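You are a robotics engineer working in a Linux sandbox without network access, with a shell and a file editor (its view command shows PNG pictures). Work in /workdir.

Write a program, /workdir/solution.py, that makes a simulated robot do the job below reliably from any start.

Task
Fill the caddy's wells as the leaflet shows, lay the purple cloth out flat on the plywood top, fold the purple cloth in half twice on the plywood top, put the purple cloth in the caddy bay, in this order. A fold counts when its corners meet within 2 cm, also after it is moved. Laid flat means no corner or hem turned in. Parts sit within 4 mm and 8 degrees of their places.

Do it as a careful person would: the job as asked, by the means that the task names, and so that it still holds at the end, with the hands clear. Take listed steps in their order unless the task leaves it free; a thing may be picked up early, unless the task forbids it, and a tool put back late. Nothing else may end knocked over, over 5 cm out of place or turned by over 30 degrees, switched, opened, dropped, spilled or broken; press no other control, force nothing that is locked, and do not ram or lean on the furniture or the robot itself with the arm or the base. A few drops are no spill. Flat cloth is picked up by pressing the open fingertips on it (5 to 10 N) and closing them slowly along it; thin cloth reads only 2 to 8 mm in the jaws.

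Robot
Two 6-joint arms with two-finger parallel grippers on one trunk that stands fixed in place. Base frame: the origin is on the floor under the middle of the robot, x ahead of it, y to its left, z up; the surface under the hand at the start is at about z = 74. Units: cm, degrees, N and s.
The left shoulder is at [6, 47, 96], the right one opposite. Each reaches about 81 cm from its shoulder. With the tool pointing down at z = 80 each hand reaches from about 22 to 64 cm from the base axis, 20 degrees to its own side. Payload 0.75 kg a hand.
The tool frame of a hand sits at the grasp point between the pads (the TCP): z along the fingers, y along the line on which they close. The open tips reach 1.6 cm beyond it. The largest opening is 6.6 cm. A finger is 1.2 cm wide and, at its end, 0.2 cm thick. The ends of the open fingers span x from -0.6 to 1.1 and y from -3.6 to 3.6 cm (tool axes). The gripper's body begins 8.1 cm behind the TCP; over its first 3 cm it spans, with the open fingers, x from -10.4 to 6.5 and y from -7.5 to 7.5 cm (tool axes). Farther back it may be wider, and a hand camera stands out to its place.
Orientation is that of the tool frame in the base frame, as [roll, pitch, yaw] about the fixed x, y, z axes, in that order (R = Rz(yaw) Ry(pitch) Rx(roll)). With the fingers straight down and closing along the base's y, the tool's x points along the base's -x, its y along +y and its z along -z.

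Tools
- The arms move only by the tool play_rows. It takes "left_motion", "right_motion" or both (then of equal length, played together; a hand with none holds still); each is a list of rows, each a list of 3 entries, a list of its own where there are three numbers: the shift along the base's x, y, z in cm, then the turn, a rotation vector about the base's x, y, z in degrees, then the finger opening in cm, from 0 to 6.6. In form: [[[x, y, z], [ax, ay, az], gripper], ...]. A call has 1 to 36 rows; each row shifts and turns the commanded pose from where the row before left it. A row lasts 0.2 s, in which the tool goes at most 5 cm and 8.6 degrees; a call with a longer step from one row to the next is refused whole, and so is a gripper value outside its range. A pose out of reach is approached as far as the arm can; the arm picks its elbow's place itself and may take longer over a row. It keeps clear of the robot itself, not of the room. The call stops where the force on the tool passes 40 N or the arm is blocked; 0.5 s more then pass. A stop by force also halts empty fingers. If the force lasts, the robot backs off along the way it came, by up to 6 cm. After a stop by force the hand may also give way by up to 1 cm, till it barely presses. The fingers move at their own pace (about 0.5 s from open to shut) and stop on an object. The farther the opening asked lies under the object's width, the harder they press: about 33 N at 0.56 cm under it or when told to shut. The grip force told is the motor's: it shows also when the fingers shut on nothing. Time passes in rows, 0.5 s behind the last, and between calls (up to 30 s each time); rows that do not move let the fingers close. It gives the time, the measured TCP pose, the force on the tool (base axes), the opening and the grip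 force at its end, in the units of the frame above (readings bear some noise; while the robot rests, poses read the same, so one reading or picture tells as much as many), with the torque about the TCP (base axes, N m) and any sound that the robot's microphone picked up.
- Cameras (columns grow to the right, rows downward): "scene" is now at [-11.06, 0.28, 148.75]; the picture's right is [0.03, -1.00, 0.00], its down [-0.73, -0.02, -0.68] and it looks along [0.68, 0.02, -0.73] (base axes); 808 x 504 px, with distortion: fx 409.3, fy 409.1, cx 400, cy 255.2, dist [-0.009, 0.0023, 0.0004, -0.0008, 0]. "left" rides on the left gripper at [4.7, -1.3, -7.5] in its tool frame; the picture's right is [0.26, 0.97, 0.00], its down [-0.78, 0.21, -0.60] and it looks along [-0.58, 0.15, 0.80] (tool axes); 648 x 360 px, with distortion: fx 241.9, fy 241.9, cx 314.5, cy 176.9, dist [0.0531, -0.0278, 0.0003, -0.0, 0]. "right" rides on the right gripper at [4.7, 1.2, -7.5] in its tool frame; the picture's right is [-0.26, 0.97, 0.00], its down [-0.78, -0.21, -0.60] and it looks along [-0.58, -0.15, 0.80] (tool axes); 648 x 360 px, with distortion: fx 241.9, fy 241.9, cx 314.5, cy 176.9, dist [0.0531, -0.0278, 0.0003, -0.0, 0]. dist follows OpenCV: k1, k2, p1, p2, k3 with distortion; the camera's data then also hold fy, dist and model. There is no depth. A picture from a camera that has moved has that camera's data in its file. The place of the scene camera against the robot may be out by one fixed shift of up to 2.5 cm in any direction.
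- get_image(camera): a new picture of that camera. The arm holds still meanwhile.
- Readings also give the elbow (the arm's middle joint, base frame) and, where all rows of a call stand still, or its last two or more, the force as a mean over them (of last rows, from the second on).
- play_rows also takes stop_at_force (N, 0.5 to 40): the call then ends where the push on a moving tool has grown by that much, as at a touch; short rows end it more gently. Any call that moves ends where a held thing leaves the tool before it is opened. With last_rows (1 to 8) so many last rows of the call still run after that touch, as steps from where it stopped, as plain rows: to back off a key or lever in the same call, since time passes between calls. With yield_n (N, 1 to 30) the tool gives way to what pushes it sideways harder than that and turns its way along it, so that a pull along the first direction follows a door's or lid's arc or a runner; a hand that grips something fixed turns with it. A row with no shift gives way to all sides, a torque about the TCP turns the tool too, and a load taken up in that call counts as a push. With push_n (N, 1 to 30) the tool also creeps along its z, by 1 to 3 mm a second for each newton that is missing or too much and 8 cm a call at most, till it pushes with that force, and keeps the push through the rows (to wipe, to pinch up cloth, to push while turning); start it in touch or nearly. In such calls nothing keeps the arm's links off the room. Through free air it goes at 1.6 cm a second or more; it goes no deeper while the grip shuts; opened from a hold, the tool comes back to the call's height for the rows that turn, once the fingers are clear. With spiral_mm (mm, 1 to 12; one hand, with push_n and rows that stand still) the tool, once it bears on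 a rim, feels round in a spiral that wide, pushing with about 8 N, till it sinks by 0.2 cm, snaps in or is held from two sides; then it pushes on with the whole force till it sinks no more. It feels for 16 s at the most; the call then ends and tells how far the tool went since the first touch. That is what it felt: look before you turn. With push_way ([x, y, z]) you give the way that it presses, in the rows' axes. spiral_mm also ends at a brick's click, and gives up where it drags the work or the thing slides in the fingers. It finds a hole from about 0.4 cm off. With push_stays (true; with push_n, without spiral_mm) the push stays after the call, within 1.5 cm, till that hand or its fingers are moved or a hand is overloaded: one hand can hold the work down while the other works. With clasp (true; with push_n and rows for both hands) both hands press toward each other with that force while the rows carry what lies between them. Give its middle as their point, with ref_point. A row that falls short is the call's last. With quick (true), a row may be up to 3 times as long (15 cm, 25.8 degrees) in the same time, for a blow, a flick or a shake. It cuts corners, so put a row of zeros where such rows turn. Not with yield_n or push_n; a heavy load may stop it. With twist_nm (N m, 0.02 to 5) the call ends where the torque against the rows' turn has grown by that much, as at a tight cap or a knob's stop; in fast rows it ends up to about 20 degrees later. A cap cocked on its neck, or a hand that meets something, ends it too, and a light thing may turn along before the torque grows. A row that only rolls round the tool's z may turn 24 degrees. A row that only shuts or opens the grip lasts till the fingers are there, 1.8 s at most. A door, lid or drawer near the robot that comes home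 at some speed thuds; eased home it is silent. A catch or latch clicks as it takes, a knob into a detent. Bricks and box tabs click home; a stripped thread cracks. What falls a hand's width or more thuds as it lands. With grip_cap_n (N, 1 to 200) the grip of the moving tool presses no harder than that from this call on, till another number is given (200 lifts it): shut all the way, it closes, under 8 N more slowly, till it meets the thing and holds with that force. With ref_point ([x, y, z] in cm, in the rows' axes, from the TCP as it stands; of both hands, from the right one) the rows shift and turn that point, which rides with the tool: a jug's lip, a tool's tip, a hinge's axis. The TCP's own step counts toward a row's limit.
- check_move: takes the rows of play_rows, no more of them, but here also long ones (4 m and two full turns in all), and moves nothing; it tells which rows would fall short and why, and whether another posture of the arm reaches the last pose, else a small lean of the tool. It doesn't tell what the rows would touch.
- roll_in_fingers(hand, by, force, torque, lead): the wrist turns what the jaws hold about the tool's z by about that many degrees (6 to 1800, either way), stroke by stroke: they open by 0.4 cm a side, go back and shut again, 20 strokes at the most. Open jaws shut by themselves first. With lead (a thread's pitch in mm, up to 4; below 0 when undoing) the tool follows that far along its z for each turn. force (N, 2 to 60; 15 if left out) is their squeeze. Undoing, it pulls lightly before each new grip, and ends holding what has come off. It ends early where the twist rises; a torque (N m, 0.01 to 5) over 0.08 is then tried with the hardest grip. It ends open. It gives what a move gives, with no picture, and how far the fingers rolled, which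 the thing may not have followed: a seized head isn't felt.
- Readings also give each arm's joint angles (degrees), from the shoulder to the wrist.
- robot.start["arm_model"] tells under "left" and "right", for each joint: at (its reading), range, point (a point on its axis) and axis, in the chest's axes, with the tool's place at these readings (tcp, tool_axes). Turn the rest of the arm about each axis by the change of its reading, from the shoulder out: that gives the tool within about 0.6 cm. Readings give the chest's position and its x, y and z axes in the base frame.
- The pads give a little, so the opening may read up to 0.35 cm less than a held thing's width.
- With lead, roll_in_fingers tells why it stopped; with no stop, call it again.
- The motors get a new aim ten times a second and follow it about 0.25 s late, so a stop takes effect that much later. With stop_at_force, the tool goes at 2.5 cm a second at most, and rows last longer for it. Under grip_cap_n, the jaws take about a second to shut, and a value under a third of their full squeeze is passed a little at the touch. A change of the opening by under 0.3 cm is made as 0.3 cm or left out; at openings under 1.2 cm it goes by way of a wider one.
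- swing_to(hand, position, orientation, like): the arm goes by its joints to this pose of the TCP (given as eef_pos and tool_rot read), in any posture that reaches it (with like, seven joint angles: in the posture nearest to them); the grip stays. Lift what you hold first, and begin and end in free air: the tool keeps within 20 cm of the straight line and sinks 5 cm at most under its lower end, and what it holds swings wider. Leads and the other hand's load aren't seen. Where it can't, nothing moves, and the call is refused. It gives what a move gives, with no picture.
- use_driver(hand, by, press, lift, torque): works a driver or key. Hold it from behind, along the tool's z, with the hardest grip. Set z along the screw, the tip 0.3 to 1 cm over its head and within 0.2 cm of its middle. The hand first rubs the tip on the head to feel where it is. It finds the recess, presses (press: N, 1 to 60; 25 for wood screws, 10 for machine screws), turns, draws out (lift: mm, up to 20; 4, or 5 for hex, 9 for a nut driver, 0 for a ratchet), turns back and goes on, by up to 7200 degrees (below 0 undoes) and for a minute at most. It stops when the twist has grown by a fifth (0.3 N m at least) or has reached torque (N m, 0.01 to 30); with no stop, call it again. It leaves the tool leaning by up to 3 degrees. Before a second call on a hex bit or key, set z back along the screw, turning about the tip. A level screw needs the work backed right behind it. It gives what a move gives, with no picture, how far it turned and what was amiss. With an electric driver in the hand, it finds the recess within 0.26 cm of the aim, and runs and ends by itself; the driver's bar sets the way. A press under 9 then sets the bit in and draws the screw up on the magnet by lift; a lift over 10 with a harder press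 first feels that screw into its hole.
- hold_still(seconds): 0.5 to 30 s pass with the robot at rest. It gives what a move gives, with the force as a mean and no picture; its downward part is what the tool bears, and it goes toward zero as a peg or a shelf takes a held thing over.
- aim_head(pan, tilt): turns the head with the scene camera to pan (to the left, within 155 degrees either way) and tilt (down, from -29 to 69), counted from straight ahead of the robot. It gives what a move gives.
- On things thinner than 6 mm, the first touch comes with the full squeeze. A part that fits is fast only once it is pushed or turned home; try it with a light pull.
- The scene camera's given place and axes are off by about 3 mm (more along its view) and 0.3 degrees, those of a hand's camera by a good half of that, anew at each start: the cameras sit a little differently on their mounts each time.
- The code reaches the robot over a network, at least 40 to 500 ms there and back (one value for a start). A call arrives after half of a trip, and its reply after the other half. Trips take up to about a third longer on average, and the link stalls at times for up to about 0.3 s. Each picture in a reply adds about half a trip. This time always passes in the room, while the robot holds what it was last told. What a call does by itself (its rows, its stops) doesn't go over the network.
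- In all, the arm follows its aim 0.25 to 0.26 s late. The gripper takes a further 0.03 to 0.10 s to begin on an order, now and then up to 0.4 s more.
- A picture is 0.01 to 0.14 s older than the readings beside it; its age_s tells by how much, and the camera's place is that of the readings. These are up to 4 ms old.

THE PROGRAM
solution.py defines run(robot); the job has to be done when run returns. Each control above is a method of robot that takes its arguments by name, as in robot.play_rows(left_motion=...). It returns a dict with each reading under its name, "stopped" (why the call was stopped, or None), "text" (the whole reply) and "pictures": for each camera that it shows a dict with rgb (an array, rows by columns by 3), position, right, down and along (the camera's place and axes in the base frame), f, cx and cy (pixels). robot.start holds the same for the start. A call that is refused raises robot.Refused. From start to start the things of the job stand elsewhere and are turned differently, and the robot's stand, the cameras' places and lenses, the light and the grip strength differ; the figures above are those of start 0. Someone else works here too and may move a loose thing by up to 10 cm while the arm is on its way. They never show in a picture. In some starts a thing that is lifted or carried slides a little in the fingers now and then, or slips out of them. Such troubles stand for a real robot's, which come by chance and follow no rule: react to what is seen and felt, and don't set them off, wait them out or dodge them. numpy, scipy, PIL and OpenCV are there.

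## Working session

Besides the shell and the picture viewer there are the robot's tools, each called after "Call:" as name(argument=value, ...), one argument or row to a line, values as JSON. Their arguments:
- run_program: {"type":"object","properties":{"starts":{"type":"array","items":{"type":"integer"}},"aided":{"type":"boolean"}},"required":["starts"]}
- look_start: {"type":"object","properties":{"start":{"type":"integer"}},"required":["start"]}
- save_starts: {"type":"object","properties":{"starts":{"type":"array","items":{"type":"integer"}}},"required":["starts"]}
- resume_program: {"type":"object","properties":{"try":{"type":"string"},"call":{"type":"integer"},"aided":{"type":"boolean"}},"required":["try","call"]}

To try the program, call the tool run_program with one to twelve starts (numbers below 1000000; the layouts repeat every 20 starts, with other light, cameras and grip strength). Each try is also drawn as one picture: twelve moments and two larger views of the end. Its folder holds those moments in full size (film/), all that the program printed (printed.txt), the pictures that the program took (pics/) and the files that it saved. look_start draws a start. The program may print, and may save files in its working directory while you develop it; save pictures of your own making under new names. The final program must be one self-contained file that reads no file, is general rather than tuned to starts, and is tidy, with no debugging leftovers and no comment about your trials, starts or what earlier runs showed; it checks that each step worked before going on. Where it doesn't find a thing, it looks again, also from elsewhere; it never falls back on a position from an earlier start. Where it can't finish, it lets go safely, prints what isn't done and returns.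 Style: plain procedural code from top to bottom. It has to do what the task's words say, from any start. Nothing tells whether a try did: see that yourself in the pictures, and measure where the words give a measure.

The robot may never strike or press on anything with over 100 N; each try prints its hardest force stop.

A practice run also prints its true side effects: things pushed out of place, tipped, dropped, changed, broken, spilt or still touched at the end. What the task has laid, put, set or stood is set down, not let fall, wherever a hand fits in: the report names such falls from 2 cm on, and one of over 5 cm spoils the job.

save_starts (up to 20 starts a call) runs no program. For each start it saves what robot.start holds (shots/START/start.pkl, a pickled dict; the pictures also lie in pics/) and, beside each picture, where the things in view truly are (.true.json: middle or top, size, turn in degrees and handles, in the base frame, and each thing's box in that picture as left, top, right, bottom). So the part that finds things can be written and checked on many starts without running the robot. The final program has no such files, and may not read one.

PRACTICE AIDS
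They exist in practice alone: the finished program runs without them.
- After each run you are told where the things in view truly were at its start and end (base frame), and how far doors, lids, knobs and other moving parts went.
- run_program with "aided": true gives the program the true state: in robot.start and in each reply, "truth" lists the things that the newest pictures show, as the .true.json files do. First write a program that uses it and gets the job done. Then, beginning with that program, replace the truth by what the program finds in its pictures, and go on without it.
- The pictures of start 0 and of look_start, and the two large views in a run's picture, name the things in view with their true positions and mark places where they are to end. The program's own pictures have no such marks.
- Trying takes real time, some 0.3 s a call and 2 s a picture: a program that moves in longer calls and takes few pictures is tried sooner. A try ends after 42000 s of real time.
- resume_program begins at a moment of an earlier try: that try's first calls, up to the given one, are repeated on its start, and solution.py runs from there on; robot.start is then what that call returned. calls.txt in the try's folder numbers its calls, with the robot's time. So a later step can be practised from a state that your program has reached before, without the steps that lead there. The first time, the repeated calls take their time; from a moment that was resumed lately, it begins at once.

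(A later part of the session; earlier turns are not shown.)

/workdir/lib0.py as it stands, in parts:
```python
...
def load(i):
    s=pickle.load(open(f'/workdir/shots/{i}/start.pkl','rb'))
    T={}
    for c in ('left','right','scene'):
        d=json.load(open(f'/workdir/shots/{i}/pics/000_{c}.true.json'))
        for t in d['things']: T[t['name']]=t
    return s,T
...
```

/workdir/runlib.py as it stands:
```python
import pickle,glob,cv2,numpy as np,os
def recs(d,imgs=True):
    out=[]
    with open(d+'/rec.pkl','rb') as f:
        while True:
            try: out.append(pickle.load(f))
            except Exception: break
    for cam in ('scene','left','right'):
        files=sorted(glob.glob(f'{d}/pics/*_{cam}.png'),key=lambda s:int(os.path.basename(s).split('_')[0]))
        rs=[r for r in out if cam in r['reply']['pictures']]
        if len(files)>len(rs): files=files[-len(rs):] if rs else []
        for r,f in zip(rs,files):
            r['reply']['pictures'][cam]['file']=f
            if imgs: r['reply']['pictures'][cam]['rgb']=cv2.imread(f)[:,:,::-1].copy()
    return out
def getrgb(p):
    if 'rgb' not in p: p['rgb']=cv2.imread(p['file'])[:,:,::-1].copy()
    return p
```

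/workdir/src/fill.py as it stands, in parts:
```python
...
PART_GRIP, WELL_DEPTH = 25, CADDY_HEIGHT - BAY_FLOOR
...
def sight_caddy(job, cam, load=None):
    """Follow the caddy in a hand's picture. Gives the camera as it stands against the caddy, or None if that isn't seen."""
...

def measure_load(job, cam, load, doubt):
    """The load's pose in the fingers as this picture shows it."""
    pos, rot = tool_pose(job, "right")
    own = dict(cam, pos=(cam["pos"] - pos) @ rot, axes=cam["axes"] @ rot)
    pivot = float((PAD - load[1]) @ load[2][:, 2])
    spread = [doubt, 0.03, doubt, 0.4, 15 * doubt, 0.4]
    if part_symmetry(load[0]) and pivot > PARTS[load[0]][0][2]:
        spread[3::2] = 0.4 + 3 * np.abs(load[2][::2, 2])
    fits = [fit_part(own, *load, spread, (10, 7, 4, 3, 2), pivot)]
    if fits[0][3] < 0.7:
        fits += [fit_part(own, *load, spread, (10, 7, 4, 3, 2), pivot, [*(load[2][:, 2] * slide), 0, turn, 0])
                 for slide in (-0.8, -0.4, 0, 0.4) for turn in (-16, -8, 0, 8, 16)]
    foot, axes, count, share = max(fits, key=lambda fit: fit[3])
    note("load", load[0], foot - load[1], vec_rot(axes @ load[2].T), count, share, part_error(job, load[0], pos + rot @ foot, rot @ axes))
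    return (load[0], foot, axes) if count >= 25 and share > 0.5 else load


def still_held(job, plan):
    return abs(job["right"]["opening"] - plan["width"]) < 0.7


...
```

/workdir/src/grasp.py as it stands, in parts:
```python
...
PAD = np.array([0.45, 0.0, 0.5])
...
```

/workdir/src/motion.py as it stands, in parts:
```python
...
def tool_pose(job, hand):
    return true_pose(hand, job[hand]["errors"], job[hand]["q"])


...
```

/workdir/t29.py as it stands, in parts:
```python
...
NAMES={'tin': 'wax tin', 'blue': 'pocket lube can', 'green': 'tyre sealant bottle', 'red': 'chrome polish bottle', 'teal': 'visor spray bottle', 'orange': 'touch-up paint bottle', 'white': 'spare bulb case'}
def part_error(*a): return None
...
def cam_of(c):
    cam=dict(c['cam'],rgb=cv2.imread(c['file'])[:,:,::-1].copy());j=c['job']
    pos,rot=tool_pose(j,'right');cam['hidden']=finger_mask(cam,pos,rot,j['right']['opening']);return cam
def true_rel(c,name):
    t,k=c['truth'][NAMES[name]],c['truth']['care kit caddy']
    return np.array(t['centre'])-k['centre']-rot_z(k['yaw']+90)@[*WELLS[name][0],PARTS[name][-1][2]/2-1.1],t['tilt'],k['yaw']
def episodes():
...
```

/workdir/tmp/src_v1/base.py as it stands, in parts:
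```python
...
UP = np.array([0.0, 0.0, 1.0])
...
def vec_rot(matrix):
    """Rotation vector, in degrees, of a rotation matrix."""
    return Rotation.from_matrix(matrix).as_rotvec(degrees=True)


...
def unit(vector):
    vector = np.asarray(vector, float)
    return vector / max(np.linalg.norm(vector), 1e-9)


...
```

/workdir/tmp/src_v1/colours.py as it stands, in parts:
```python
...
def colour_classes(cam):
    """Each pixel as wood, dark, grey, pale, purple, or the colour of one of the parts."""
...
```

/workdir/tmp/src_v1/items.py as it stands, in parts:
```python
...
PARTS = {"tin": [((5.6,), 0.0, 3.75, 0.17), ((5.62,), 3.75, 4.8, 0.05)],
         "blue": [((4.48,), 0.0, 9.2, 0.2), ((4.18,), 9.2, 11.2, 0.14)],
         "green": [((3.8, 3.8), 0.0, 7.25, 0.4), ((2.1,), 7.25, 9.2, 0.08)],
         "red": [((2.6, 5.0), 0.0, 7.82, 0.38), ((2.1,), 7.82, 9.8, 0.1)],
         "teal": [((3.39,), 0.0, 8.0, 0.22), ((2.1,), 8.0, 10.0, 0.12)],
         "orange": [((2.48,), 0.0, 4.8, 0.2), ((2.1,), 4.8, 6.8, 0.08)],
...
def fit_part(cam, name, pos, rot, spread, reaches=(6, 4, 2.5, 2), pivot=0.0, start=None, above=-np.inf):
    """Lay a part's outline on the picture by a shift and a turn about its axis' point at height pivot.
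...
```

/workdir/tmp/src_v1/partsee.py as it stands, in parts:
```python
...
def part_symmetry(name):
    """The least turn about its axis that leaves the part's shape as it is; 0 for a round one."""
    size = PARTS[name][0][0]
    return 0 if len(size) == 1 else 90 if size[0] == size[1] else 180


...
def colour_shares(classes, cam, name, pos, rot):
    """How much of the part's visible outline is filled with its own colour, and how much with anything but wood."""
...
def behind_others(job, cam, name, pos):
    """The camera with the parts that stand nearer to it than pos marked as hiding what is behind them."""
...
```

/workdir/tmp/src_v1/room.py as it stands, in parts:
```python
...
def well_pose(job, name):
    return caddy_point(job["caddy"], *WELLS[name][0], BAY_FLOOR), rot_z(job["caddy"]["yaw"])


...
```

```bash
cd /workdir; cat src/partsee.py
```

```text
# -------------------------------------------------------- seeing the parts

SEARCH_ORDER = ("blue", "red", "teal", "green", "orange", "tin", "white")
SEARCH_CELL, SEARCH_LAYERS = 0.5, np.arange(0.5, 11.2, 1.0)


def part_symmetry(name):
    """The least turn about its axis that leaves the part's shape as it is; 0 for a round one."""
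    size = PARTS[name][0][0]
    return 0 if len(size) == 1 else 90 if size[0] == size[1] else 180


def resting_poses(name, lying):
    """The ways a part can stand or lie: the offset of its foot from the spot under its middle, and its turn."""
    size, length = PARTS[name][0][0], PARTS[name][-1][2]
    if not lying:
        return [(np.zeros(3), rot_z(yaw)) for yaw in range(0, max(part_symmetry(name), 1), 15)]
    rolls = [(0, size[0]), (90, size[-1])][:1 + (part_symmetry(name) == 180)]
    return [(at_height(-direction(yaw) * length / 2, thickness / 2), rot_z(yaw) @ rot_y(90) @ rot_z(roll))
            for roll, thickness in rolls for yaw in range(0, 360 if len(PARTS[name]) > 1 else 180, 15)]


def own_colour(name):
    return np.arange(PURPLE + 1 + len(HUES)) == COLOUR.get(name, PALE)


def class_merits(name, piece):
    """How much a pixel of each class speaks for this piece of the part."""
    merits = np.full(PURPLE + 1 + len(HUES), 0.4, np.float32)
    merits[[WOOD, PURPLE]] = 0.15 if name in ("green", "orange") else 0.0, 0.0
    if name == "white" or (piece == 1 and name != "blue"):
        merits[[DARK, GREY, PALE]] = 0.3, 0.9 if name == "tin" else 0.7, 1.0
    else:
        merits[[DARK, GREY, PALE, COLOUR[name]]] = 0.75 if name in ("blue", "teal") else 0.4, 0.7, 0.7, 1.0
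    return merits


def search_view(job, cam):
    """The picture's colour classes, with the greys and whites of the caddy, the leaflet and the room left out."""
    classes = colour_classes(cam)
    rows, cols = classes.shape
    points = on_plane(cam, lattice(np.arange(1.5, rows, 4), np.arange(1.5, cols, 4))[:, ::-1], job["table"])
    off = inside_top(job, points) < 0
    for share in (0.0, 0.08, 0.16, 0.24):
        off |= leaflet_distance(job, points + share * (cam["pos"] - points)) < 0.5
    off = cv2.resize(off.reshape(len(np.arange(1.5, rows, 4)), -1) * np.uint8(1), (cols, rows), interpolation=cv2.INTER_NEAREST)
    classes[(off > 0) & np.isin(classes, (DARK, GREY, PALE))] = UNSEEN
    classes[caddy_mask(job, cam) & np.isin(classes, (DARK, GREY))] = WOOD
    return classes


def class_volumes(job, cams, views, xs, ys):
    """The class that each picture shows at each point over this part of the top; -1 where the point is not in it."""
    points = lattice(job["table"] + SEARCH_LAYERS, xs, ys)[:, [1, 2, 0]]
    volumes = []
    for cam, classes in zip(cams, views):
        pixels = project(cam, points)
        seen = visible(cam, pixels) & ((points - cam["pos"]) @ cam["axes"][2] > 3)
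        u, v = np.where(seen[:, None], pixels, 0).round().astype(int).T
        volumes.append(np.where(seen, classes[v, u].astype(int), -1))
    return np.reshape(volumes, (len(cams), len(SEARCH_LAYERS), len(xs), len(ys)))


def merit_field(volumes, merits, unknown):
    return ((np.r_[merits, 0][volumes].sum(0) + 0.3 * unknown) / (np.sum(volumes >= 0, 0) + 0.3)).astype(np.float32)


def mean_within(field, solid):
    """The field's mean inside a solid, for each place of the solid on the top."""
    return sum(cv2.matchTemplate(layer, kernel, cv2.TM_CCORR) for layer, kernel in zip(field, solid) if kernel.any()) / solid.sum()


def best_resting_pose(job, name, cams, views, near, lying):
    """Where, within 4 cm of near, the part's pieces cover their colours best in all views: score, foot and turn."""
    span = np.arange(-6, 6.1, SEARCH_CELL) if lying else np.arange(-3, 3.1, SEARCH_CELL)
    xs, ys = near[:2, None] + np.arange(-4 + span[0], 4.1 + span[-1], SEARCH_CELL)
    volumes = class_volumes(job, cams, views, xs, ys)
    fields = [merit_field(volumes, class_merits(name, k), 0.4) for k in range(len(PARTS[name]))]
    own = merit_field(volumes, own_colour(name), 0)
    voxels = lattice(SEARCH_LAYERS, span, span)[:, [1, 2, 0]].reshape(len(SEARCH_LAYERS), len(span), len(span), 3)
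    best = (-np.inf,)
    for offset, rot in resting_poses(name, lying):
        solids = [np.clip(0.5 - piece_distance(piece, (voxels - offset) @ rot) / SEARCH_CELL, 0, 1).astype(np.float32)
                  for piece in PARTS[name]]
        score = np.average([mean_within(*pair) for pair in zip(fields, solids)], 0, (3, 1)[:len(solids)])
        score += 0.3 * np.minimum(mean_within(own, solids[0]) / (0.08 if name == "tin" else 0.16), 1)
        i, j = ndimage.center_of_mass(largest_patch(score > score.max() - 0.01))
        if score.max() > best[0]:
            best = (float(score.max()), at_height(near[:2] - 4 + SEARCH_CELL * np.array([i, j]), job["table"]) + offset, rot)
    return best


def likely_spots(job, name, volumes, xs, ys):
    """The spots over which most of the part's own colour is seen, with their share of the best one's."""
    field = merit_field(volumes, own_colour(name), 0) ** 2
    evidence = cv2.GaussianBlur(field[SEARCH_LAYERS < max(5, PARTS[name][0][2])].mean(0), (0, 0), 1.5)
    spots = lattice(xs, ys, [job["table"] + 1])
    evidence *= ((inside_top(job, spots) > -2) & (clearance(job, spots, name) > -2)).reshape(evidence.shape)
    peaks = np.argwhere((evidence == ndimage.maximum_filter(evidence, 7)) & (evidence > max(0.3 * evidence.max(), 2e-4)))
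    return sorted(((evidence[i, j] / evidence.max(), (xs[i], ys[j])) for i, j in peaks), reverse=True)[:3]


def ground_at(job, pos):
    in_bay = bay_distance(caddy_local(job, at_height(pos, job["table"] + 1.0))) < 0
    return job["table"] + BAY_FLOOR * in_bay


def colour_shares(classes, cam, name, pos, rot):
    """How much of the part's visible outline is filled with its own colour, and how much with anything but wood."""
    mask = np.zeros_like(classes)
    blot_part(mask, cam, name, pos, rot)
    classes = classes[(cv2.erode(mask, np.ones((3, 3))) > 0) & (classes != UNSEEN)]
    if len(classes) < 25:
        return 0.0, 0.0
    return float(np.mean(np.isin(classes, COLOUR.get(name, (GREY, PALE))))), float(np.mean(classes != WOOD))


def coarse_shift(cam, classes, name, pos, rot, doubt):
    """The shift on the top and the turn, within doubt, at which the part's outline meets the most edges."""
    image = np.dstack([np.log(cv2.GaussianBlur(cam["rgb"].astype(np.float32), (0, 0), 1.0) + 15),
                       cv2.GaussianBlur((classes == WOOD) * np.float32(1), (0, 0), 1.0)])
    steps = np.linspace(-doubt, doubt, 2 * int(doubt / 0.16) + 1)
    shifts = lattice(steps, steps, [0])
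    middle = pos + rot[:, 2] * PARTS[name][-1][2] / 2
    turnable = part_symmetry(name) > 0 or rot[2, 2] < 0.5
    best = (-np.inf, np.zeros(6))
    for turn in np.arange(-3, 4) * min(10.0, 7 * doubt) if turnable else (0,):
        edges = part_outline(name, middle + rot_z(turn) @ (pos - middle), rot_z(turn) @ rot, cam["pos"], 0.35)
        normals = edge_pixels(cam, edges)[1]
        pixels = project(cam, edges[:, :3] + shifts[:, None])
        step = sample(image, pixels + 2 * normals) - sample(image, pixels - 2 * normals)
        merit = np.minimum(np.linalg.norm(step[..., :3], axis=2) / 0.4, 1) + step[..., 3]
        score = np.mean(np.where(visible(cam, pixels), merit, 0.4), 1)
        if score.max() > best[0]:
            best = (score.max(), np.r_[shifts[np.argmax(score)], 0, 0, turn])
    return best[1]


def behind_others(job, cam, name, pos):
    """The camera with the parts that stand nearer to it than pos marked as hiding what is behind them."""
    hidden = cam["hidden"].copy() if "hidden" in cam else np.zeros(cam["rgb"].shape[:2], np.uint8)
    for other, (other_pos, other_rot) in part_poses(job, name).items():
        if np.linalg.norm((other_pos - cam["pos"])[:2]) < np.linalg.norm((pos - cam["pos"])[:2]):
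            blot_part(hidden, cam, other, other_pos, other_rot, 2)
    return dict(cam, hidden=hidden)


def refine_part(job, cam, name, pos, rot, doubt):
    """The pose of a resting part, thought to be within doubt cm of the given one; None if the picture doesn't bear it out."""
    cam = behind_others(job, cam, name, pos)
    length = PARTS[name][-1][2]
    middle = pos + rot[:, 2] * length / 2
    lowest = min(np.min(piece_corners(piece) @ rot[2]) for piece in PARTS[name])
    pos = at_height(pos, ground_at(job, middle) - lowest)
    classes = colour_classes(cam)
    spread = [doubt, doubt, 0.15, 0.3, 0.3, 20 if part_symmetry(name) or rot[2, 2] < 0.5 else 1e-3]
    pos, rot, count, share = fit_part(cam, name, pos, rot, spread, (4, 3, 2, 2), length / 2,
                                      coarse_shift(cam, classes, name, pos, rot, doubt))
    own, filled = colour_shares(classes, cam, name, pos, rot)
    note("refine", name, pos, heading(rot[:, 0]), (count, share), own, filled)
    coloured = own > 0.55 if name == "white" else own > 0.04 or (share > 0.7 and name in ("tin", "orange"))
    return (pos, rot) if count >= 25 and share > 0.48 and filled > 0.55 and coloured else None


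def search_parts(job, cams, names):
    """Find these parts anew, anywhere on the top, from several pictures at once."""
    xs, ys = (np.arange(low, high, 1.0) for low, high in zip(job["top"].min(0) - 2, job["top"].max(0) + 2))
    views = [search_view(job, cam) for cam in cams]
    for name in names:
        job["loose"].pop(name, None)
        job["seated"].discard(name)
    for name in [name for name in SEARCH_ORDER if name in names]:
        for cam, classes in zip(cams, views):
            known = np.zeros_like(classes)
            for other, pose in part_poses(job).items():
                blot_part(known, cam, other, *pose, 1)
            classes[(known > 0) & np.isin(classes, (DARK, GREY, PALE))] = UNSEEN
        best = (0.72, None)
        for share, spot in likely_spots(job, name, class_volumes(job, cams, views, xs, ys), xs, ys):
            for lying in (False, True):
                score, *pose = best_resting_pose(job, name, cams, views, np.array(spot), lying)
                note("search", name, share, lying, score, pose[0])
                best = max(best, (score + 0.15 * share - 0.06 * lying, tuple(pose)), key=lambda found: found[0])
        if best[1]:
            job["loose"][name] = best[1]
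```

```bash
cd /workdir; cat src/room.py src/colours.py; cat dev0.py
```

```text
# ------------------------------------------- the top and what stands on it

LEAFLET_HEIGHT, LEAFLET_LEAN = 26.0, 23.0
PLATFORM = ((-40.0, -80.0, 0.0), (20.0, 80.0, 83.0))


def beside_caddy(job):
    """Points of the top that lie to both sides of the caddy."""
    local = lattice(np.arange(-8, 17), np.r_[-28:-12, 13:29], [0])
    return job["caddy"]["pos"] + local @ rot_z(job["caddy"]["yaw"]).T


def largest_patch(mask):
    count, labels, stats, _ = cv2.connectedComponentsWithStats(mask.astype(np.uint8))
    return labels == 1 + np.argmax(stats[1:, cv2.CC_STAT_AREA]) if count > 1 else labels > 0


def caddy_mask(job, cam):
    mask = np.zeros(cam["rgb"].shape[:2], np.uint8)
    corners = lattice([-1, 1], [-1, 1], [0, 1]) * [*CADDY_HALF, CADDY_HEIGHT]
    blot(mask, cam, job["caddy"]["pos"] + corners @ rot_z(job["caddy"]["yaw"]).T, 2)
    return mask > 0


def find_top(job, cam):
    """The corners of the visible top, anticlockwise, and the two ends of the leaflet's foot."""
    cell, first = 0.5, np.array([10.0, -90.0])
    classes = colour_classes(cam)
    classes[caddy_mask(job, cam)] = UNSEEN
    pixels = top_view(cam, classes, (first[0], 120), (first[1], 100), job["table"], cell)[2]
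    classes = cv2.remap(classes, pixels, None, cv2.INTER_NEAREST, borderValue=UNSEEN)
    wood = cv2.morphologyEx((classes == WOOD).astype(np.uint8), cv2.MORPH_OPEN, np.ones((9, 9)))
    count, labels, stats, _ = cv2.connectedComponentsWithStats(wood)
    areas = stats[:, cv2.CC_STAT_AREA] * (np.arange(count) > 0)
    if areas.max() * cell ** 2 < 1000:
        return False
    hull = cv2.approxPolyDP(cv2.convexHull(np.argwhere((areas > 0.15 * areas.max())[labels]).astype(np.int32)), 2.0, True)[:, 0]
    job["top"] = first + cell * hull
    covered = cv2.fillConvexPoly(np.zeros_like(wood), hull[:, ::-1], 1) & (1 - wood) & ~np.isin(classes, (UNSEEN, PURPLE))
    sheet = largest_patch(cv2.morphologyEx(covered, cv2.MORPH_OPEN, np.ones((5, 23))))
    columns = np.flatnonzero(sheet.any(0))
    rows = np.argmax(sheet[:, columns], 0)
    clear = (classes[rows - 2, columns] == WOOD) & np.isin(classes[rows + 2, columns], (GREY, PALE))
    job["leaflet"] = None
    if sheet.sum() * cell ** 2 > 200 and clear.sum() > 12:
        far = int(np.percentile(np.argwhere(sheet)[:, 0], 85))
        sides = [at_height(first + cell * np.array([far, column]), job["table"]) for column in np.flatnonzero(sheet[far])[[0, -1]]]
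        job["leaflet"] = leaflet_foot(cam, first + cell * np.c_[rows, columns][clear], sides)
    return True


def leaflet_foot(cam, points, sides):
    """The ends of the leaflet's foot, from points on it and from where its two sides cover the top."""
    agreeing = [np.abs(turned(points - point, -yaw)[:, 0]) < 0.6 for point in points[::2] for yaw in range(-40, 41, 2)]
    points = points[max(agreeing, key=np.sum)]
    middle = at_height(points.mean(0), sides[0][2])
    along = unit([np.polyfit(points[:, 1], points[:, 0], 1)[0], 1, 0])
    normal = np.cross(along, UP) - UP * math.tan(math.radians(LEAFLET_LEAN))
    hits = [cam["pos"] + (side - cam["pos"]) * (normal @ (middle - cam["pos"])) / (normal @ (side - cam["pos"])) for side in sides]
    return np.array([middle + along * (along @ (hit - middle)) for hit in hits])[:, :2]


def inside_top(job, points):
    """How far inside the top's edges the points lie."""
    sides = np.roll(job["top"], -1, 0) - job["top"]
    inward = turned(sides / np.linalg.norm(sides, axis=1, keepdims=True), 90)
    return np.min(points[..., :2] @ inward.T - np.sum(inward * job["top"], 1), axis=-1)


def leaflet_distance(job, points):
    """Distance to the leaflet, which leans back from its foot."""
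    if job["leaflet"] is None:
        return np.full(points.shape[:-1], np.inf)
    right, left = job["leaflet"]
    local = (points - at_height(right, job["table"])) @ rot_z(heading(left - right) - 90)
    local[..., 0] -= np.clip(local[..., 2], 0, LEAFLET_HEIGHT) * math.tan(math.radians(LEAFLET_LEAN))
    return box_distance(local, (0, -0.5, -5), (22, np.linalg.norm(left - right) + 0.5, LEAFLET_HEIGHT))


def caddy_local(job, points):
    return (points - job["caddy"]["pos"]) @ rot_z(job["caddy"]["yaw"])


def bay_distance(local):
    return box_distance(local, (WALL - CADDY_HALF[0], WALL - CADDY_HALF[1], BAY_FLOOR), (BAY_END, CADDY_HALF[1] - WALL, 50))


def caddy_distance(job, points):
    local = caddy_local(job, points)
    return np.maximum(box_distance(local, (-CADDY_HALF[0], -CADDY_HALF[1], -5), (*CADDY_HALF, CADDY_HEIGHT)),
                      -bay_distance(local))


def well_pose(job, name):
    return caddy_point(job["caddy"], *WELLS[name][0], BAY_FLOOR), rot_z(job["caddy"]["yaw"])


def part_poses(job, without=None):
    """Where each part that is known stands or lies."""
    poses = job["loose"] | {name: well_pose(job, name) for name in job["seated"]}
    return {name: pose for name, pose in poses.items() if name != without}


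def part_distance(name, pos, rot, points):
    local = (points - pos) @ rot
    return np.min([piece_distance(piece, local) for piece in PARTS[name]], 0)


def clearance(job, points, without=None):
    """The distance from each point to the nearest thing, the top and the caddy left out."""
    points = np.asarray(points, np.float32)
    least = np.minimum(leaflet_distance(job, points) - 0.7, box_distance(points, *PLATFORM) - 0.5)
    for name, (pos, rot) in part_poses(job, without).items():
        middle = pos + rot[:, 2] * PARTS[name][-1][2] / 2
        near = np.sum((points - middle.astype(np.float32)) ** 2, -1) < 10.0 ** 2
        least[near] = np.minimum(least[near], part_distance(name, pos, rot, points[near]))
    return np.minimum(least, 4.0)


def ground_clearance(job, points):
    return np.minimum(points[..., 2] - job["table"], caddy_distance(job, points))


# A finger at several depths along the tool's z: the span of its x, and its thickness.
FINGER_SECTIONS = [(1.6, 0.1, 1.1, 0.25), (0.6, -0.3, 1.3, 0.55), (-0.5, -0.6, 1.5, 0.9), (-1.7, -0.6, 1.8, 1.3),
                   (-3.0, -0.6, 2.1, 1.75), (-4.5, -0.6, 2.7, 2.3), (-6.3, -1.2, 2.9, 2.7)]
BODY_POINTS = np.vstack([
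    lattice([-3, 0, 3], np.linspace(-7.5, 7.5, 9), [-8.1]), lattice([-3, 3], [-7.5, -4, 4, 7.5], [-11]),
    lattice([-3.5, 3.5], [-3.5, 0, 3.5], [-15, -20]),
    *[lattice([x], [-2.6, 0, 2.6], [z]) for x, z in ((3.7, -7.6), (5.6, -6.4), (6.6, -8.3), (6.0, -10.5))],
    *[lattice([x], [-2.8, 0, 2.8], [z]) for x, z in ((-5.5, -9), (-8, -8.5), (-10.4, -9.3), (-13, -11), (-16, -12.5), (-16, -15))]])


def hand_points(opening):
    """Points on the hand's surface, in the tool's axes."""
    finger = np.vstack([lattice(np.linspace(low, high, 3), [opening / 2, opening / 2 + thickness], [z])
                        for z, low, high, thickness in FINGER_SECTIONS])
    return np.vstack([finger, finger * [1, -1, 1], BODY_POINTS])


# ----------------------------------------------------------------- colours

# Tints are red and blue against green, as logarithms, counted from grey; a hue is the tint's direction.
WOOD_TINT = np.array([0.17, -0.30], np.float32)
WOOD, DARK, GREY, PALE, UNSEEN, PURPLE = range(6)
HUES = {"blue": (100, 157, 0.3), "teal": (157, 199, 0.3), "green": (199, 255, 0.3),
        "tin": (255, 292, 0.6), "orange": (292, 327, 0.6), "red": (327, 380, 0.5)}
COLOUR = {name: PURPLE + 1 + k for k, name in enumerate(HUES)}


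def tints(cam, neutral):
    rgb = cv2.GaussianBlur(cam["rgb"].astype(np.float32), (0, 0), 0.7) + 4
    return np.log(rgb[..., [0, 2]] / rgb[..., 1:2]) - neutral


def grey_of(cam):
    return cv2.GaussianBlur(cam["rgb"].astype(np.float32).mean(2), (0, 0), 0.6)


def light_of(cam, points):
    """The camera's colour cast and the top's brightness, read from the wood at these points; None if too few show it."""
    pixels = project(cam, points)
    pixels = pixels[visible(cam, pixels) & ((points - cam["pos"]) @ cam["axes"][2] > 3)]
    if len(pixels) < 60:
        return None
    values, levels = sample(tints(cam, WOOD_TINT), pixels), sample(grey_of(cam), pixels)
    near = (np.linalg.norm(values, axis=1) < 0.28) & (levels > 0.6 * np.percentile(levels, 80))
    return (np.median(values[near], 0), float(np.median(levels[near]))) if near.sum() >= 40 else None


def colour_classes(cam):
    """Each pixel as wood, dark, grey, pale, purple, or the colour of one of the parts."""
    cast, level = cam["light"]
    tint, brightness = tints(cam, cast), grey_of(cam) / level
    hue = np.degrees(np.arctan2(tint[..., 1], tint[..., 0]))
    strength = np.linalg.norm(tint, axis=2)
    classes = np.where(tint @ WOOD_TINT > 0.55 * WOOD_TINT @ WOOD_TINT, WOOD, PALE).astype(np.uint8)
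    classes[(brightness < 0.85) & (classes == PALE)] = GREY
    classes[(brightness < 0.25) | ((brightness < 0.42) & (classes == GREY))] = DARK
    classes[(hue > 20) & (hue < 100) & (strength > 0.3) & (brightness > 0.15)] = PURPLE
    for name, (first, last, least) in HUES.items():
        classes[((hue - first) % 360 < last - first) & (strength > least) & (brightness > 0.12)] = COLOUR[name]
    if "hidden" in cam:
        classes[cam["hidden"] > 0] = UNSEEN
    return classes
import time,types,sys,lib0,pickle
from runlib import *
for _f in open('/workdir/src/ORDER').read().split(): exec(compile(open(f'/workdir/src/{_f}.py').read(),_f+'.py','exec'))
np.set_printoptions(precision=2,suppress=True,linewidth=200)
def note(*a): pass
def grid(ims,cols,f='tmp/a.png'):
    H=max(i.shape[0] for i in ims);W=max(i.shape[1] for i in ims)
    ims=[np.pad(i,((0,H-i.shape[0]),(0,W-i.shape[1]),(0,0))) for i in ims]
    while len(ims)%cols: ims.append(ims[0]*0)
    cv2.imwrite(f,np.vstack([np.hstack(ims[k:k+cols]) for k in range(0,len(ims),cols)])[:,:,::-1])
def cloth_tile(cam,t,label,size=260,half=24,shift=0):
    o=outline_of(cam,74.3)
    if o is None: return np.zeros((size,size,3),np.uint8)
    c=(o.max(0)+o.min(0))/2;cell=2*half/size
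    im=top_view(cam,cam['rgb'],(c[0]-half,c[0]+half-cell/2),(c[1]-half,c[1]+half-cell/2),74.3,cell)[0][::-1,::-1].copy()
    im=np.clip(im*(150/max(np.percentile(im.mean(2),80),1)),0,255).astype(np.uint8)
    px=lambda p:tuple(int(round(v)) for v in (size-1-(p[1]-c[1]+half)/cell,size-1-(p[0]-c[0]+half)/cell))
    for p in o[::4]: cv2.circle(im,px(p),0,(255,255,255),-1)
    for k in tips_of(o):
        cv2.line(im,px(k['xy']),px(k['xy']+direction(k['inward'])*2),(255,0,0),1);cv2.putText(im,'%d'%k['angle'],px(k['xy']-direction(k['inward'])*2+[-.5,1.5]),0,.33,(0,0,0),1)
    if t:
        for j,p in enumerate(np.array(t['own_corners'])+shift): cv2.circle(im,px(p),3,(0,255,0),1)
    cv2.putText(im,'%s %.2f/%s'%(label,area_of(o)/784,t['lies_open'] if t else ''),(3,12),0,.42,(255,255,0),1)
    return im
def cloth_of(r):
    t=[t for t in r['reply'].get('truth',[]) if t['name']=='purple cloth'];return t[0] if t else None
def square_tile(cam,t,label,size=260,half=26):
    o=outline_of(cam,74.3)
    im=cloth_tile(cam,t,label,size,half)
    if o is None: return im
    c=(o.max(0)+o.min(0))/2;cell=2*half/size
    px=lambda p:tuple(int(round(v)) for v in (size-1-(p[1]-c[1]+half)/cell,size-1-(p[0]-c[0]+half)/cell))
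    m,yaw,sc=fit_square(o)
    cv2.polylines(im,[np.array([px(p) for p in box_corners(m,yaw,(28,28))])],True,(0,255,255),1)
    G=gaps_of(o,m,yaw)
    cv2.putText(im,'%.0f %s'%(sc,[round(g['depth'],1) for g in G[:4]]),(3,size-5),0,.42,(0,0,0),1)
    return im
```

```bash
cd /workdir; cp -r src tmp/src_v2; python3 - <<'E'
s=open('src/fill.py').read()
a=s.index('def measure_load');b=s.index('def still_held')
s=s[:a]+'''def measure_load(job, cam, load):
    """The load's pose in the fingers. It is taken to have slid or swung only where the picture clearly says so."""
    name, foot, axes = load
    pos, rot = tool_pose(job, "right")
    ahead = unit(np.cross([0, 1, 0], axes[:, 2]))
    frame = np.stack([ahead, np.cross(axes[:, 2], ahead), axes[:, 2]], 1)
    own = dict(cam, pos=((cam["pos"] - pos) @ rot - foot) @ frame, axes=cam["axes"] @ rot @ frame)
    pivot = float((PAD - foot) @ axes[:, 2])
    spin = 3.0 if part_symmetry(name) and pivot > PARTS[name][0][2] else 0.3

    def fit_from(slide, swing, doubt):
        spread = [0.13 * doubt, 0.08, 0.18 * doubt, 0.2, 0.25 * doubt ** 3, spin]
        return fit_part(own, name, np.zeros(3), frame.T @ axes, spread, (7, 4, 3, 2), pivot, [0, 0, slide, 0, swing, 0])

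    fit = fit_from(0, 0, 1)
    if fit[3] < 0.75:
        other = max((fit_from(slide, swing, 2 + bool(swing)) for slide in (-1.2, -0.8, -0.4, 0, 0.5) for swing in (0, -12, -6, 6, 12)),
                    key=lambda found: found[3] - 0.006 * np.linalg.norm(vec_rot(found[1] @ axes.T @ frame)))
        note("load slipped?", fit[2:], other[2:], other[0], vec_rot(other[1] @ axes.T @ frame))
        fit = other if other[3] > max(fit[3] + 0.2, 0.65) and other[2] > fit[2] else fit
    note("load", name, fit[0], vec_rot(fit[1] @ axes.T @ frame), fit[2:], part_error(job, name, pos + rot @ (foot + frame @ fit[0]), rot @ frame @ fit[1]))
    return (name, foot + frame @ fit[0], frame @ fit[1]) if fit[2] >= 20 and fit[3] > 0.45 else load


'''+s[b:]
open('src/fill.py','w').write(s)
E
cat > t33.py <<'E'
from t29 import *
msgs=[]
def note(*a): msgs.append([np.round(x,2).tolist() if not isinstance(x,(str,type(None))) else x for x in a])
import dev0
dev0.note=note;dev0.part_error=part_error
for e,first in episodes():
    if not first: continue
    l0=e[0]['args'][0];name=l0[0]
    tilt=math.degrees(math.atan2(-l0[2][0,2],-l0[2][2,2]))
    s='%s %4d %-6s tilt %3.0f h %.1f |'%(e[0]['run'][9:],e[0]['k'],name,tilt,(PAD-l0[1])@l0[2][:,2])
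    for c in e[:2]:
        msgs.clear();r=measure_load(c['job'],cam_of(c),l0)
        s+=' %s %s %s'%(msgs[-1][2],msgs[-1][3][1],msgs[-1][4])+(' ?%s'%msgs[0][2:] if len(msgs)>1 and msgs[0][2][1]>msgs[0][1][1]+.12 else '')+' |'
    print(s,flush=True)
E
time python3 t33.py
```

```text
11   29 tin    tilt  53 h 4.2 | [-0.01, 0.1, -0.05] -0.48 [78.0, 0.92] | [-0.14, 0.08, -0.19] 0.66 [65.0, 0.8] ?[[65.0, 0.8], [-0.14, 0.08, -0.19], [0.04, 0.66, -0.0]] |
11  211 green  tilt  32 h 4.6 | [0.18, 0.06, -0.02] -0.04 [65.0, 0.78] | [0.07, 0.07, 0.01] 0.03 [54.0, 0.66] ?[[66.0, 0.8], [0.07, 0.06, -0.03], [-0.12, 0.91, 0.05]] |
11  477 teal   tilt  24 h 5.3 | [0.16, 0.01, -0.06] -0.08 [56.0, 0.67] ?[[69.0, 0.8], [-0.06, 0.07, -0.18], [0.13, 0.91, 0.0]] | [-0.06, 0.09, -0.1] 0.09 [67.0, 0.78] |
11  708 white  tilt   8 h 4.0 | [-0.22, 0.09, -0.04] -0.0 [36.0, 0.97] | [-0.23, 0.1, -0.02] 0.0 [37.0, 1.0] |
11  911 orange tilt  16 h 6.1 | [-0.11, 0.0, 0.19] 0.06 [42.0, 0.79] | [-0.06, 0.0, 0.06] 0.04 [45.0, 0.82] |
2   30 tin    tilt  46 h 4.5 | [0.16, 0.14, -0.07] 0.1 [75.0, 0.79] | [0.15, 0.14, -0.07] 0.13 [83.0, 0.87] |
2  242 green  tilt  24 h 4.4 | [-0.12, 0.12, -0.1] 0.15 [62.0, 0.73] | [-0.15, 0.12, -0.08] 0.2 [72.0, 0.85] |
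2  509 red    tilt  46 h 5.2 | [0.13, 0.18, -0.01] -0.09 [59.0, 0.83] | [0.11, 0.18, -0.0] -0.14 [53.0, 0.75] |
2  592 teal   tilt  24 h 5.1 | [-0.06, 0.12, 0.01] 0.01 [59.0, 0.71] | [-0.05, 0.12, -0.01] 0.11 [62.0, 0.73] |
2  751 white  tilt  -0 h 3.8 | [-0.04, 0.15, -0.0] 0.01 [34.0, 0.89] | [-0.05, 0.16, 0.01] 0.02 [38.0, 1.0] |
2  941 orange tilt  -8 h 4.0 | [-0.03, 0.09, 0.02] 0.05 [29.0, 0.97] | [-0.04, 0.1, 0.06] 0.06 [27.0, 0.9] |
21   54 tin    tilt  46 h 4.2 | [0.09, -0.06, -0.01] 0.06 [85.0, 0.92] | [0.07, -0.06, 0.0] 0.11 [85.0, 0.93] |
21  226 green  tilt  24 h 4.4 | [0.31, -0.06, -0.44] 1.18 [56.0, 0.67] ?[[56.0, 0.67], [0.31, -0.06, -0.44], [0.01, 1.18, -0.06]] | [0.28, -0.07, -0.41] 1.04 [69.0, 0.83] ?[[69.0, 0.83], [0.28, -0.07, -0.41], [-0.11, 1.04, 0.01]] |
21  419 red    tilt  39 h 5.0 | [0.04, -0.04, -0.55] 0.16 [80.0, 0.87] ?[[80.0, 0.87], [0.04, -0.04, -0.55], [-0.02, 0.16, -0.02]] | [-0.01, -0.02, -0.55] 0.34 [72.0, 0.8] ?[[72.0, 0.8], [-0.01, -0.02, -0.55], [0.06, 0.34, -0.03]] |
21  453 teal   tilt  24 h 5.3 | [-0.12, -0.05, 0.07] -0.03 [71.0, 0.83] | [-0.12, -0.06, 0.06] -0.01 [67.0, 0.77] |
21  638 white  tilt  33 h 4.9 | [0.0, -0.0, 0.0] 0.01 [49.0, 0.94] | [0.05, -0.01, 0.0] -0.07 [40.0, 0.78] |
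21  801 orange tilt  -8 h 4.0 | [0.04, -0.05, -0.02] 0.03 [28.0, 1.0] | [0.03, -0.04, 0.03] 0.02 [28.0, 1.0] |
28   29 tin    tilt  53 h 4.4 | [-0.04, -0.0, -0.08] -0.03 [66.0, 0.77] | [-0.05, 0.0, -0.08] 0.01 [79.0, 0.92] |
28  257 green  tilt  32 h 4.6 | [0.2, -0.02, -0.08] -0.01 [33.0, 0.4] ?[[55.0, 0.65], [0.14, -0.02, -0.42], [0.08, 0.67, 0.0]] | [0.11, -0.01, -0.42] 0.02 [67.0, 0.78] |
28  371 red    tilt  46 h 4.9 | [0.05, -0.02, -0.1] -0.02 [46.0, 0.74] | [-0.07, 0.01, -0.12] 0.04 [44.0, 0.72] |
28  466 teal   tilt  24 h 5.3 | [-0.03, 0.0, -0.08] 0.03 [60.0, 0.71] | [-0.05, 0.01, -0.06] 0.01 [53.0, 0.62] |
28  588 white  tilt   8 h 4.1 | [-0.04, 0.02, -0.0] -0.04 [33.0, 0.94] | [-0.05, 0.03, 0.02] -0.03 [34.0, 0.97] |
28  729 orange tilt  46 h 6.3 | [-0.03, -0.03, -0.01] 0.02 [30.0, 0.56] | [-0.05, -0.03, -0.01] 0.04 [37.0, 0.67] |
37   32 tin    tilt  53 h 4.3 | [0.25, -0.08, 0.2] -0.07 [72.0, 0.8] | [0.16, -0.0, 0.21] 0.1 [71.0, 0.79] |
37  238 green  tilt  32 h 4.4 | [0.3, -0.03, 0.1] 0.0 [50.0, 0.62] | [0.3, -0.03, 0.03] -0.06 [47.0, 0.59] |
37  461 teal   tilt  24 h 5.3 | [0.05, -0.03, 0.06] 0.1 [48.0, 0.57] ?[[61.0, 0.71], [0.06, -0.04, 0.02], [-0.03, 0.94, -0.0]] | [0.07, -0.03, 0.07] 0.12 [56.0, 0.67] |
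37  568 white  tilt  16 h 4.7 | [-0.11, 0.0, -0.01] -0.02 [49.0, 0.94] | [-0.12, 0.0, 0.01] 0.0 [52.0, 1.0] |
37  785 orange tilt -16 h 4.2 | [-0.04, -0.02, 0.0] 0.1 [36.0, 1.0] | [-0.05, -0.03, 0.03] 0.11 [33.0, 0.92] |
39   29 tin    tilt  46 h 4.4 | [0.2, -0.1, 0.1] 0.05 [77.0, 0.84] | [0.21, -0.09, 0.1] 0.09 [82.0, 0.88] |
39  331 green  tilt  32 h 4.4 | [0.14, -0.09, 0.02] -0.04 [46.0, 0.57] | [0.01, -0.1, 0.03] 0.0 [53.0, 0.66] |
39  537 teal   tilt  24 h 5.2 | [-0.04, -0.14, 0.06] -0.07 [60.0, 0.71] | [-0.02, -0.14, 0.02] 0.08 [52.0, 0.61] |
39  637 white  tilt   8 h 3.9 | [0.07, -0.09, -0.01] -0.04 [31.0, 0.94] | [0.06, -0.09, 0.0] -0.03 [31.0, 0.94] |
39  790 orange tilt  32 h 6.3 | [0.05, -0.06, 0.11] -0.06 [41.0, 0.68] ?[[48.0, 0.84], [-0.04, -0.04, 0.3], [0.04, -1.39, 0.0]] | [0.02, -0.06, 0.13] -0.05 [47.0, 0.78] |
4  114 blue   tilt  32 h 6.4 | [-0.16, 0.12, -0.05] -0.05 [64.0, 0.75] | [-0.03, 0.1, -0.63] -1.09 [69.0, 0.75] ?[[69.0, 0.75], [-0.03, 0.1, -0.63], [0.0, -1.09, 0.0]] |
4  269 green  tilt  -0 h 4.4 | [0.0, 0.15, 0.02] 0.17 [72.0, 0.85] | [0.01, 0.15, 0.02] 0.16 [68.0, 0.8] |
4  348 green  tilt  -0 h 4.4 | [0.01, 0.14, 0.03] 0.07 [77.0, 0.89] | [0.01, 0.14, 0.01] 0.1 [75.0, 0.86] |
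4  406 red    tilt   8 h 5.0 | [-0.05, 0.09, -0.19] -0.06 [41.0, 0.67] | [-0.05, 0.09, -0.18] -0.09 [40.0, 0.66] ?[[49.0, 0.8], [-0.05, 0.15, -0.14], [-0.06, -1.13, -0.05]] |
4  587 teal   tilt  -0 h 5.0 | [-0.08, 0.12, 0.13] 0.03 [55.0, 0.87] | [-0.08, 0.12, 0.13] 0.02 [50.0, 0.79] |
4  751 white  tilt  -0 h 4.1 | [-0.12, 0.17, 0.08] -0.85 [31.0, 0.89] ?[[31.0, 0.89], [-0.12, 0.17, 0.08], [0.09, -0.85, -0.03]] | [-0.06, 0.14, -0.4] -1.27 [32.0, 0.89] ?[[32.0, 0.89], [-0.06, 0.14, -0.4], [0.06, -1.27, -0.01]] |
4  810 white  tilt  -0 h 4.0 | [-0.09, 0.12, 0.1] 0.11 [32.0, 0.91] | [-0.09, 0.13, 0.18] 0.1 [31.0, 0.89] |
4  890 orange tilt   8 h 3.9 | [-0.17, 0.11, 0.04] 0.08 [32.0, 0.84] | [-0.19, 0.12, 0.04] 0.09 [33.0, 0.85] |
5   27 tin    tilt  24 h 4.3 | [0.12, 0.02, 0.1] 0.02 [106.0, 0.94] | [0.11, 0.02, 0.1] 0.04 [109.0, 0.96] |
5  161 blue   tilt   8 h 6.2 | [0.02, 0.05, 0.09] -0.02 [75.0, 0.88] | [0.02, 0.06, 0.1] -0.01 [77.0, 0.9] |
5  347 green  tilt  24 h 4.2 | [-0.04, 0.0, -0.04] 0.09 [59.0, 0.74] | [0.0, 0.0, -0.05] 0.05 [58.0, 0.72] |
5  532 red    tilt -16 h 5.0 | [-0.74, -0.0, -0.24] 5.85 [54.0, 0.83] ?[[54.0, 0.83], [-0.74, -0.0, -0.24], [0.01, 5.85, 0.02]] | [-0.74, -0.0, -0.23] 5.83 [54.0, 0.83] ?[[54.0, 0.83], [-0.74, -0.0, -0.23], [0.01, 5.83, 0.02]] |
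5  701 teal   tilt  -0 h 5.1 | [0.06, -0.06, -0.01] -0.13 [40.0, 0.68] | [0.0, -0.0, 0.03] -0.03 [45.0, 0.75] |
5  994 white  tilt  -0 h 4.1 | [0.03, 0.04, 0.05] -0.02 [39.0, 1.0] | [0.03, 0.04, 0.05] -0.02 [39.0, 1.0] |
5 1185 orange tilt  -0 h 4.1 | [-0.0, -0.01, 0.1] 0.08 [26.0, 0.93] | [-0.0, -0.01, 0.1] 0.07 [27.0, 0.96] |
7   32 tin    tilt  39 h 4.1 | [0.02, -0.02, -0.0] -0.08 [79.0, 0.84] | [-0.0, -0.01, 0.02] -0.08 [82.0, 0.88] |
7  113 blue   tilt  16 h 6.4 | [-0.07, -0.07, 0.1] 0.01 [68.0, 0.7] | [-0.08, -0.06, 0.1] 0.03 [70.0, 0.71] |
7  241 green  tilt -16 h 4.4 | [-0.05, -0.15, 0.04] 0.35 [54.0, 0.62] | [-0.1, -0.15, 0.16] 0.21 [54.0, 0.63] |
7  338 red    tilt -16 h 5.0 | [-0.48, -0.07, -0.03] 4.56 [52.0, 0.83] ?[[52.0, 0.83], [-0.48, -0.07, -0.03], [0.04, 4.56, 0.04]] | [-0.5, -0.07, -0.03] 4.66 [54.0, 0.86] ?[[54.0, 0.86], [-0.5, -0.07, -0.03], [0.04, 4.66, 0.04]] |
7  409 red    tilt -16 h 5.0 | [-0.65, -0.05, -0.2] 5.28 [52.0, 0.83] ?[[52.0, 0.83], [-0.65, -0.05, -0.2], [0.02, 5.28, 0.02]] | [-0.66, -0.06, -0.2] 5.32 [51.0, 0.81] ?[[51.0, 0.81], [-0.66, -0.06, -0.2], [0.02, 5.32, -0.0]] |
7  472 red    tilt -16 h 4.9 | [-0.94, 0.01, -0.26] 7.16 [46.0, 0.78] ?[[46.0, 0.78], [-0.94, 0.01, -0.26], [-0.01, 7.16, 0.01]] | [-0.93, 0.01, -0.24] 7.09 [45.0, 0.76] ?[[45.0, 0.76], [-0.93, 0.01, -0.24], [-0.01, 7.09, 0.01]] |
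7  616 teal   tilt   8 h 5.1 | [-0.12, -0.1, 0.03] 0.24 [52.0, 0.75] | [-0.12, -0.1, 0.04] 0.19 [47.0, 0.68] |
7  781 white  tilt  24 h 4.7 | [-0.07, -0.06, 0.03] -0.0 [34.0, 0.85] | [-0.02, -0.08, 0.39] -0.02 [35.0, 0.9] |
7  898 orange tilt  -0 h 4.0 | [0.02, -0.1, 0.15] 0.08 [30.0, 0.91] | [0.02, -0.1, 0.17] 0.09 [32.0, 1.0] |
7  957 orange tilt  -0 h 4.2 | [0.02, -0.11, 0.16] 0.08 [29.0, 0.91] | [0.01, -0.09, 0.19] 0.1 [30.0, 0.94] |
9   43 tin    tilt  46 h 4.2 | [-0.02, 0.05, 0.07] -0.36 [81.0, 0.86] | [-0.02, 0.05, 0.07] -0.34 [82.0, 0.87] |
9  134 blue   tilt  39 h 6.5 | [-0.03, 0.05, -0.15] 0.06 [75.0, 0.8] | [-0.04, 0.06, -0.15] 0.04 [83.0, 0.89] |
9  438 teal   tilt  24 h 5.1 | [-0.14, 0.03, -0.06] 0.02 [73.0, 0.85] | [-0.14, 0.03, -0.07] 0.05 [74.0, 0.87] |
9  548 white  tilt   8 h 4.1 | [-0.1, 0.06, -0.07] 0.07 [35.0, 0.78] | [-0.08, 0.06, -0.16] 0.02 [37.0, 0.82] |
9  805 orange tilt -16 h 4.1 | [0.01, 0.02, 0.23] 0.12 [28.0, 0.97] | [0.0, 0.01, 0.23] 0.12 [26.0, 0.9] |
real	0m37.031s
user	0m27.497s
sys	0m0.139s
```

```bash
cd /workdir; cat > t34.py <<'E'
from t29 import *
import dev0
dev0.part_error=part_error
import random
C=[]
for f in sorted(glob.glob('tmp/capt_023*.pkl')):
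    seen={}
    for c in pickle.load(open(f,'rb')):
        if c['fn']!='is_seated': continue
        name=c['args'][0]
        if NAMES[name] not in c['truth']: continue
        t=true_rel(c,name);ok=np.abs(t[0]).max()<.5
        seen[name,ok]=seen.get((name,ok),0)+1
        if seen[name,ok]<=(2 if ok else 3): C.append((c,name,t,ok))
print(len(C))
out=[]
for c,name,t,ok in C:
    job=c['job'];cam=cam_of(c)
    fitted=sight_caddy(job,cam)
    if fitted: cam=dict(cam,pos=fitted['pos'],axes=fitted['axes'])
    pos,rot=well_pose(job,name);cam=behind_others(job,cam,name,pos)
    res=[]
    for lift in (0,2.6):
        f,a,n,s=fit_part(cam,name,pos+lift*UP,rot,[.15,.15,.25,1,1,1],(5,3,2),1.5,above=pos[2]+WELL_DEPTH+.4)
        res.append((n,round(s,2),(f-pos).round(1).tolist()))
    out.append((ok,name,c['run'][9:],c['k'],bool(fitted),res,np.round(colour_shares(colour_classes(cam),cam,name,pos,rot),2).tolist(),t[0].round(1).tolist(),t[1]))
pickle.dump(out,open('tmp/t34.pkl','wb'))
good=[o for o in out if o[0]]
print('good',len(good),'share pct',np.percentile([o[5][0][1] for o in good],[0,2,5,10,25,50]),'other',np.percentile([o[5][1][1] for o in good],[50,75,90,98,100]))
for o in out:
    if not o[0] or o[5][0][1]<.58 or o[5][0][0]<25 or o[5][0][1]<o[5][1][1]+.1: print(*o)
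E
time python3 t34.py
```

```text
156
good 131 share pct [0.69 0.73 0.79 0.84 0.89 0.94] other [0.41 0.5  0.57 0.64 0.75]
False red 0 470 True [(20, 0.24, [-0.0, -0.0, -0.2]), (24, 0.23, [-0.0, -0.0, 2.5])] [0.55, 0.86] [2.6, -0.1, 0.6] 46
False red 0 481 True [(16, 0.19, [-0.1, 0.0, -0.2]), (25, 0.24, [-0.1, 0.0, 2.5])] [0.55, 0.86] [2.6, -0.1, 0.6] 46
False red 0 492 True [(18, 0.22, [-0.1, 0.0, -0.2]), (24, 0.23, [-0.0, 0.0, 2.5])] [0.55, 0.86] [2.6, -0.1, 0.6] 46
False white 0 732 True [(8, 0.24, [0.0, -0.1, -0.1]), (20, 0.28, [0.1, -0.0, 2.8])] [0.76, 0.99] [-0.6, 0.1, 1.0] 49
False white 0 747 True [(9, 0.26, [0.0, -0.1, -0.1]), (22, 0.32, [0.1, -0.1, 2.8])] [0.76, 0.99] [-0.6, 0.1, 1.0] 49
False white 0 762 True [(11, 0.32, [0.0, -0.1, -0.1]), (18, 0.26, [0.1, -0.0, 2.8])] [0.75, 0.99] [-0.6, 0.1, 1.0] 49
False white 18 967 True [(7, 0.21, [-0.0, 0.1, 0.0]), (12, 0.21, [0.0, -0.1, 2.6])] [0.49, 0.97] [-0.4, 2.4, 0.8] 90
False tin 2 261 True [(13, 0.11, [0.1, 0.0, 0.4]), (19, 0.14, [0.0, 0.1, 2.7])] [0.0, 1.0] [-0.5, -0.2, 1.7] 32
False tin 2 359 True [(29, 0.25, [0.1, 0.1, 0.5]), (17, 0.13, [-0.0, 0.0, 2.6])] [0.0, 1.0] [-0.5, -0.3, 1.7] 33
False tin 2 411 True [(34, 0.3, [0.1, 0.1, 0.5]), (25, 0.19, [-0.0, 0.0, 2.6])] [0.0, 1.0] [-0.5, -0.3, 1.7] 33
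False white 2 902 True [(7, 0.21, [0.0, -0.1, -0.1]), (15, 0.27, [0.1, -0.1, 2.8])] [0.74, 0.99] [-0.5, 0.1, 1.0] 49
False white 2 917 True [(9, 0.26, [0.0, -0.1, -0.1]), (13, 0.23, [0.0, -0.1, 2.6])] [0.74, 0.99] [-0.5, 0.1, 1.0] 49
False white 2 932 True [(9, 0.26, [-0.0, -0.1, -0.1]), (14, 0.25, [0.1, -0.1, 2.6])] [0.72, 0.99] [-0.5, 0.1, 1.0] 49
False tin 21 254 True [(22, 0.2, [0.0, -0.1, -0.1]), (21, 0.16, [0.0, 0.0, 2.6])] [0.03, 0.97] [-0.4, -0.4, 1.6] 28
False tin 21 265 True [(19, 0.17, [0.0, -0.0, -0.1]), (23, 0.18, [0.0, 0.0, 2.6])] [0.03, 0.97] [-0.4, -0.4, 1.6] 28
False tin 21 276 True [(19, 0.17, [-0.0, -0.1, -0.1]), (19, 0.15, [0.0, 0.0, 2.6])] [0.03, 0.97] [-0.4, -0.4, 1.6] 28
False green 39 424 True [(17, 0.21, [-0.0, 0.0, -0.0]), (18, 0.18, [-0.0, -0.0, 2.6])] [0.52, 0.71] [2.1, -0.0, 0.1] 66
False green 39 559 True [(17, 0.21, [-0.0, 0.1, 0.0]), (18, 0.18, [-0.0, -0.1, 2.5])] [0.52, 0.71] [2.1, -0.0, 0.1] 65
False green 39 575 True [(17, 0.21, [-0.0, 0.0, -0.0]), (16, 0.16, [-0.0, -0.0, 2.4])] [0.52, 0.71] [2.1, -0.0, 0.1] 65
False green 4 359 True [(36, 0.38, [-0.0, 0.0, -0.0]), (45, 0.41, [0.1, 0.0, 2.5])] [0.55, 0.64] [2.0, -0.2, 0.1] 65
False green 4 361 True [(25, 0.31, [0.0, -0.0, 0.1]), (14, 0.14, [-0.0, -0.0, 2.5])] [0.54, 0.74] [2.0, -0.2, 0.1] 65
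False green 4 368 True [(22, 0.28, [0.0, -0.0, 0.0]), (14, 0.14, [0.0, -0.0, 2.6])] [0.54, 0.74] [2.0, -0.2, 0.1] 65
False white 4 825 True [(20, 0.56, [0.1, 0.1, 0.0]), (33, 0.61, [0.0, 0.1, 2.5])] [0.99, 1.0] [0.6, 0.0, 1.5] 23
False white 4 827 True [(13, 0.38, [0.0, -0.1, -0.0]), (20, 0.37, [0.0, -0.1, 2.4])] [0.73, 1.0] [0.6, 0.0, 1.5] 23
False white 4 838 True [(15, 0.43, [0.0, -0.1, -0.1]), (22, 0.41, [0.0, -0.1, 2.5])] [0.72, 1.0] [0.6, 0.0, 1.5] 23
real	0m34.759s
user	0m33.426s
sys	0m1.408s
```

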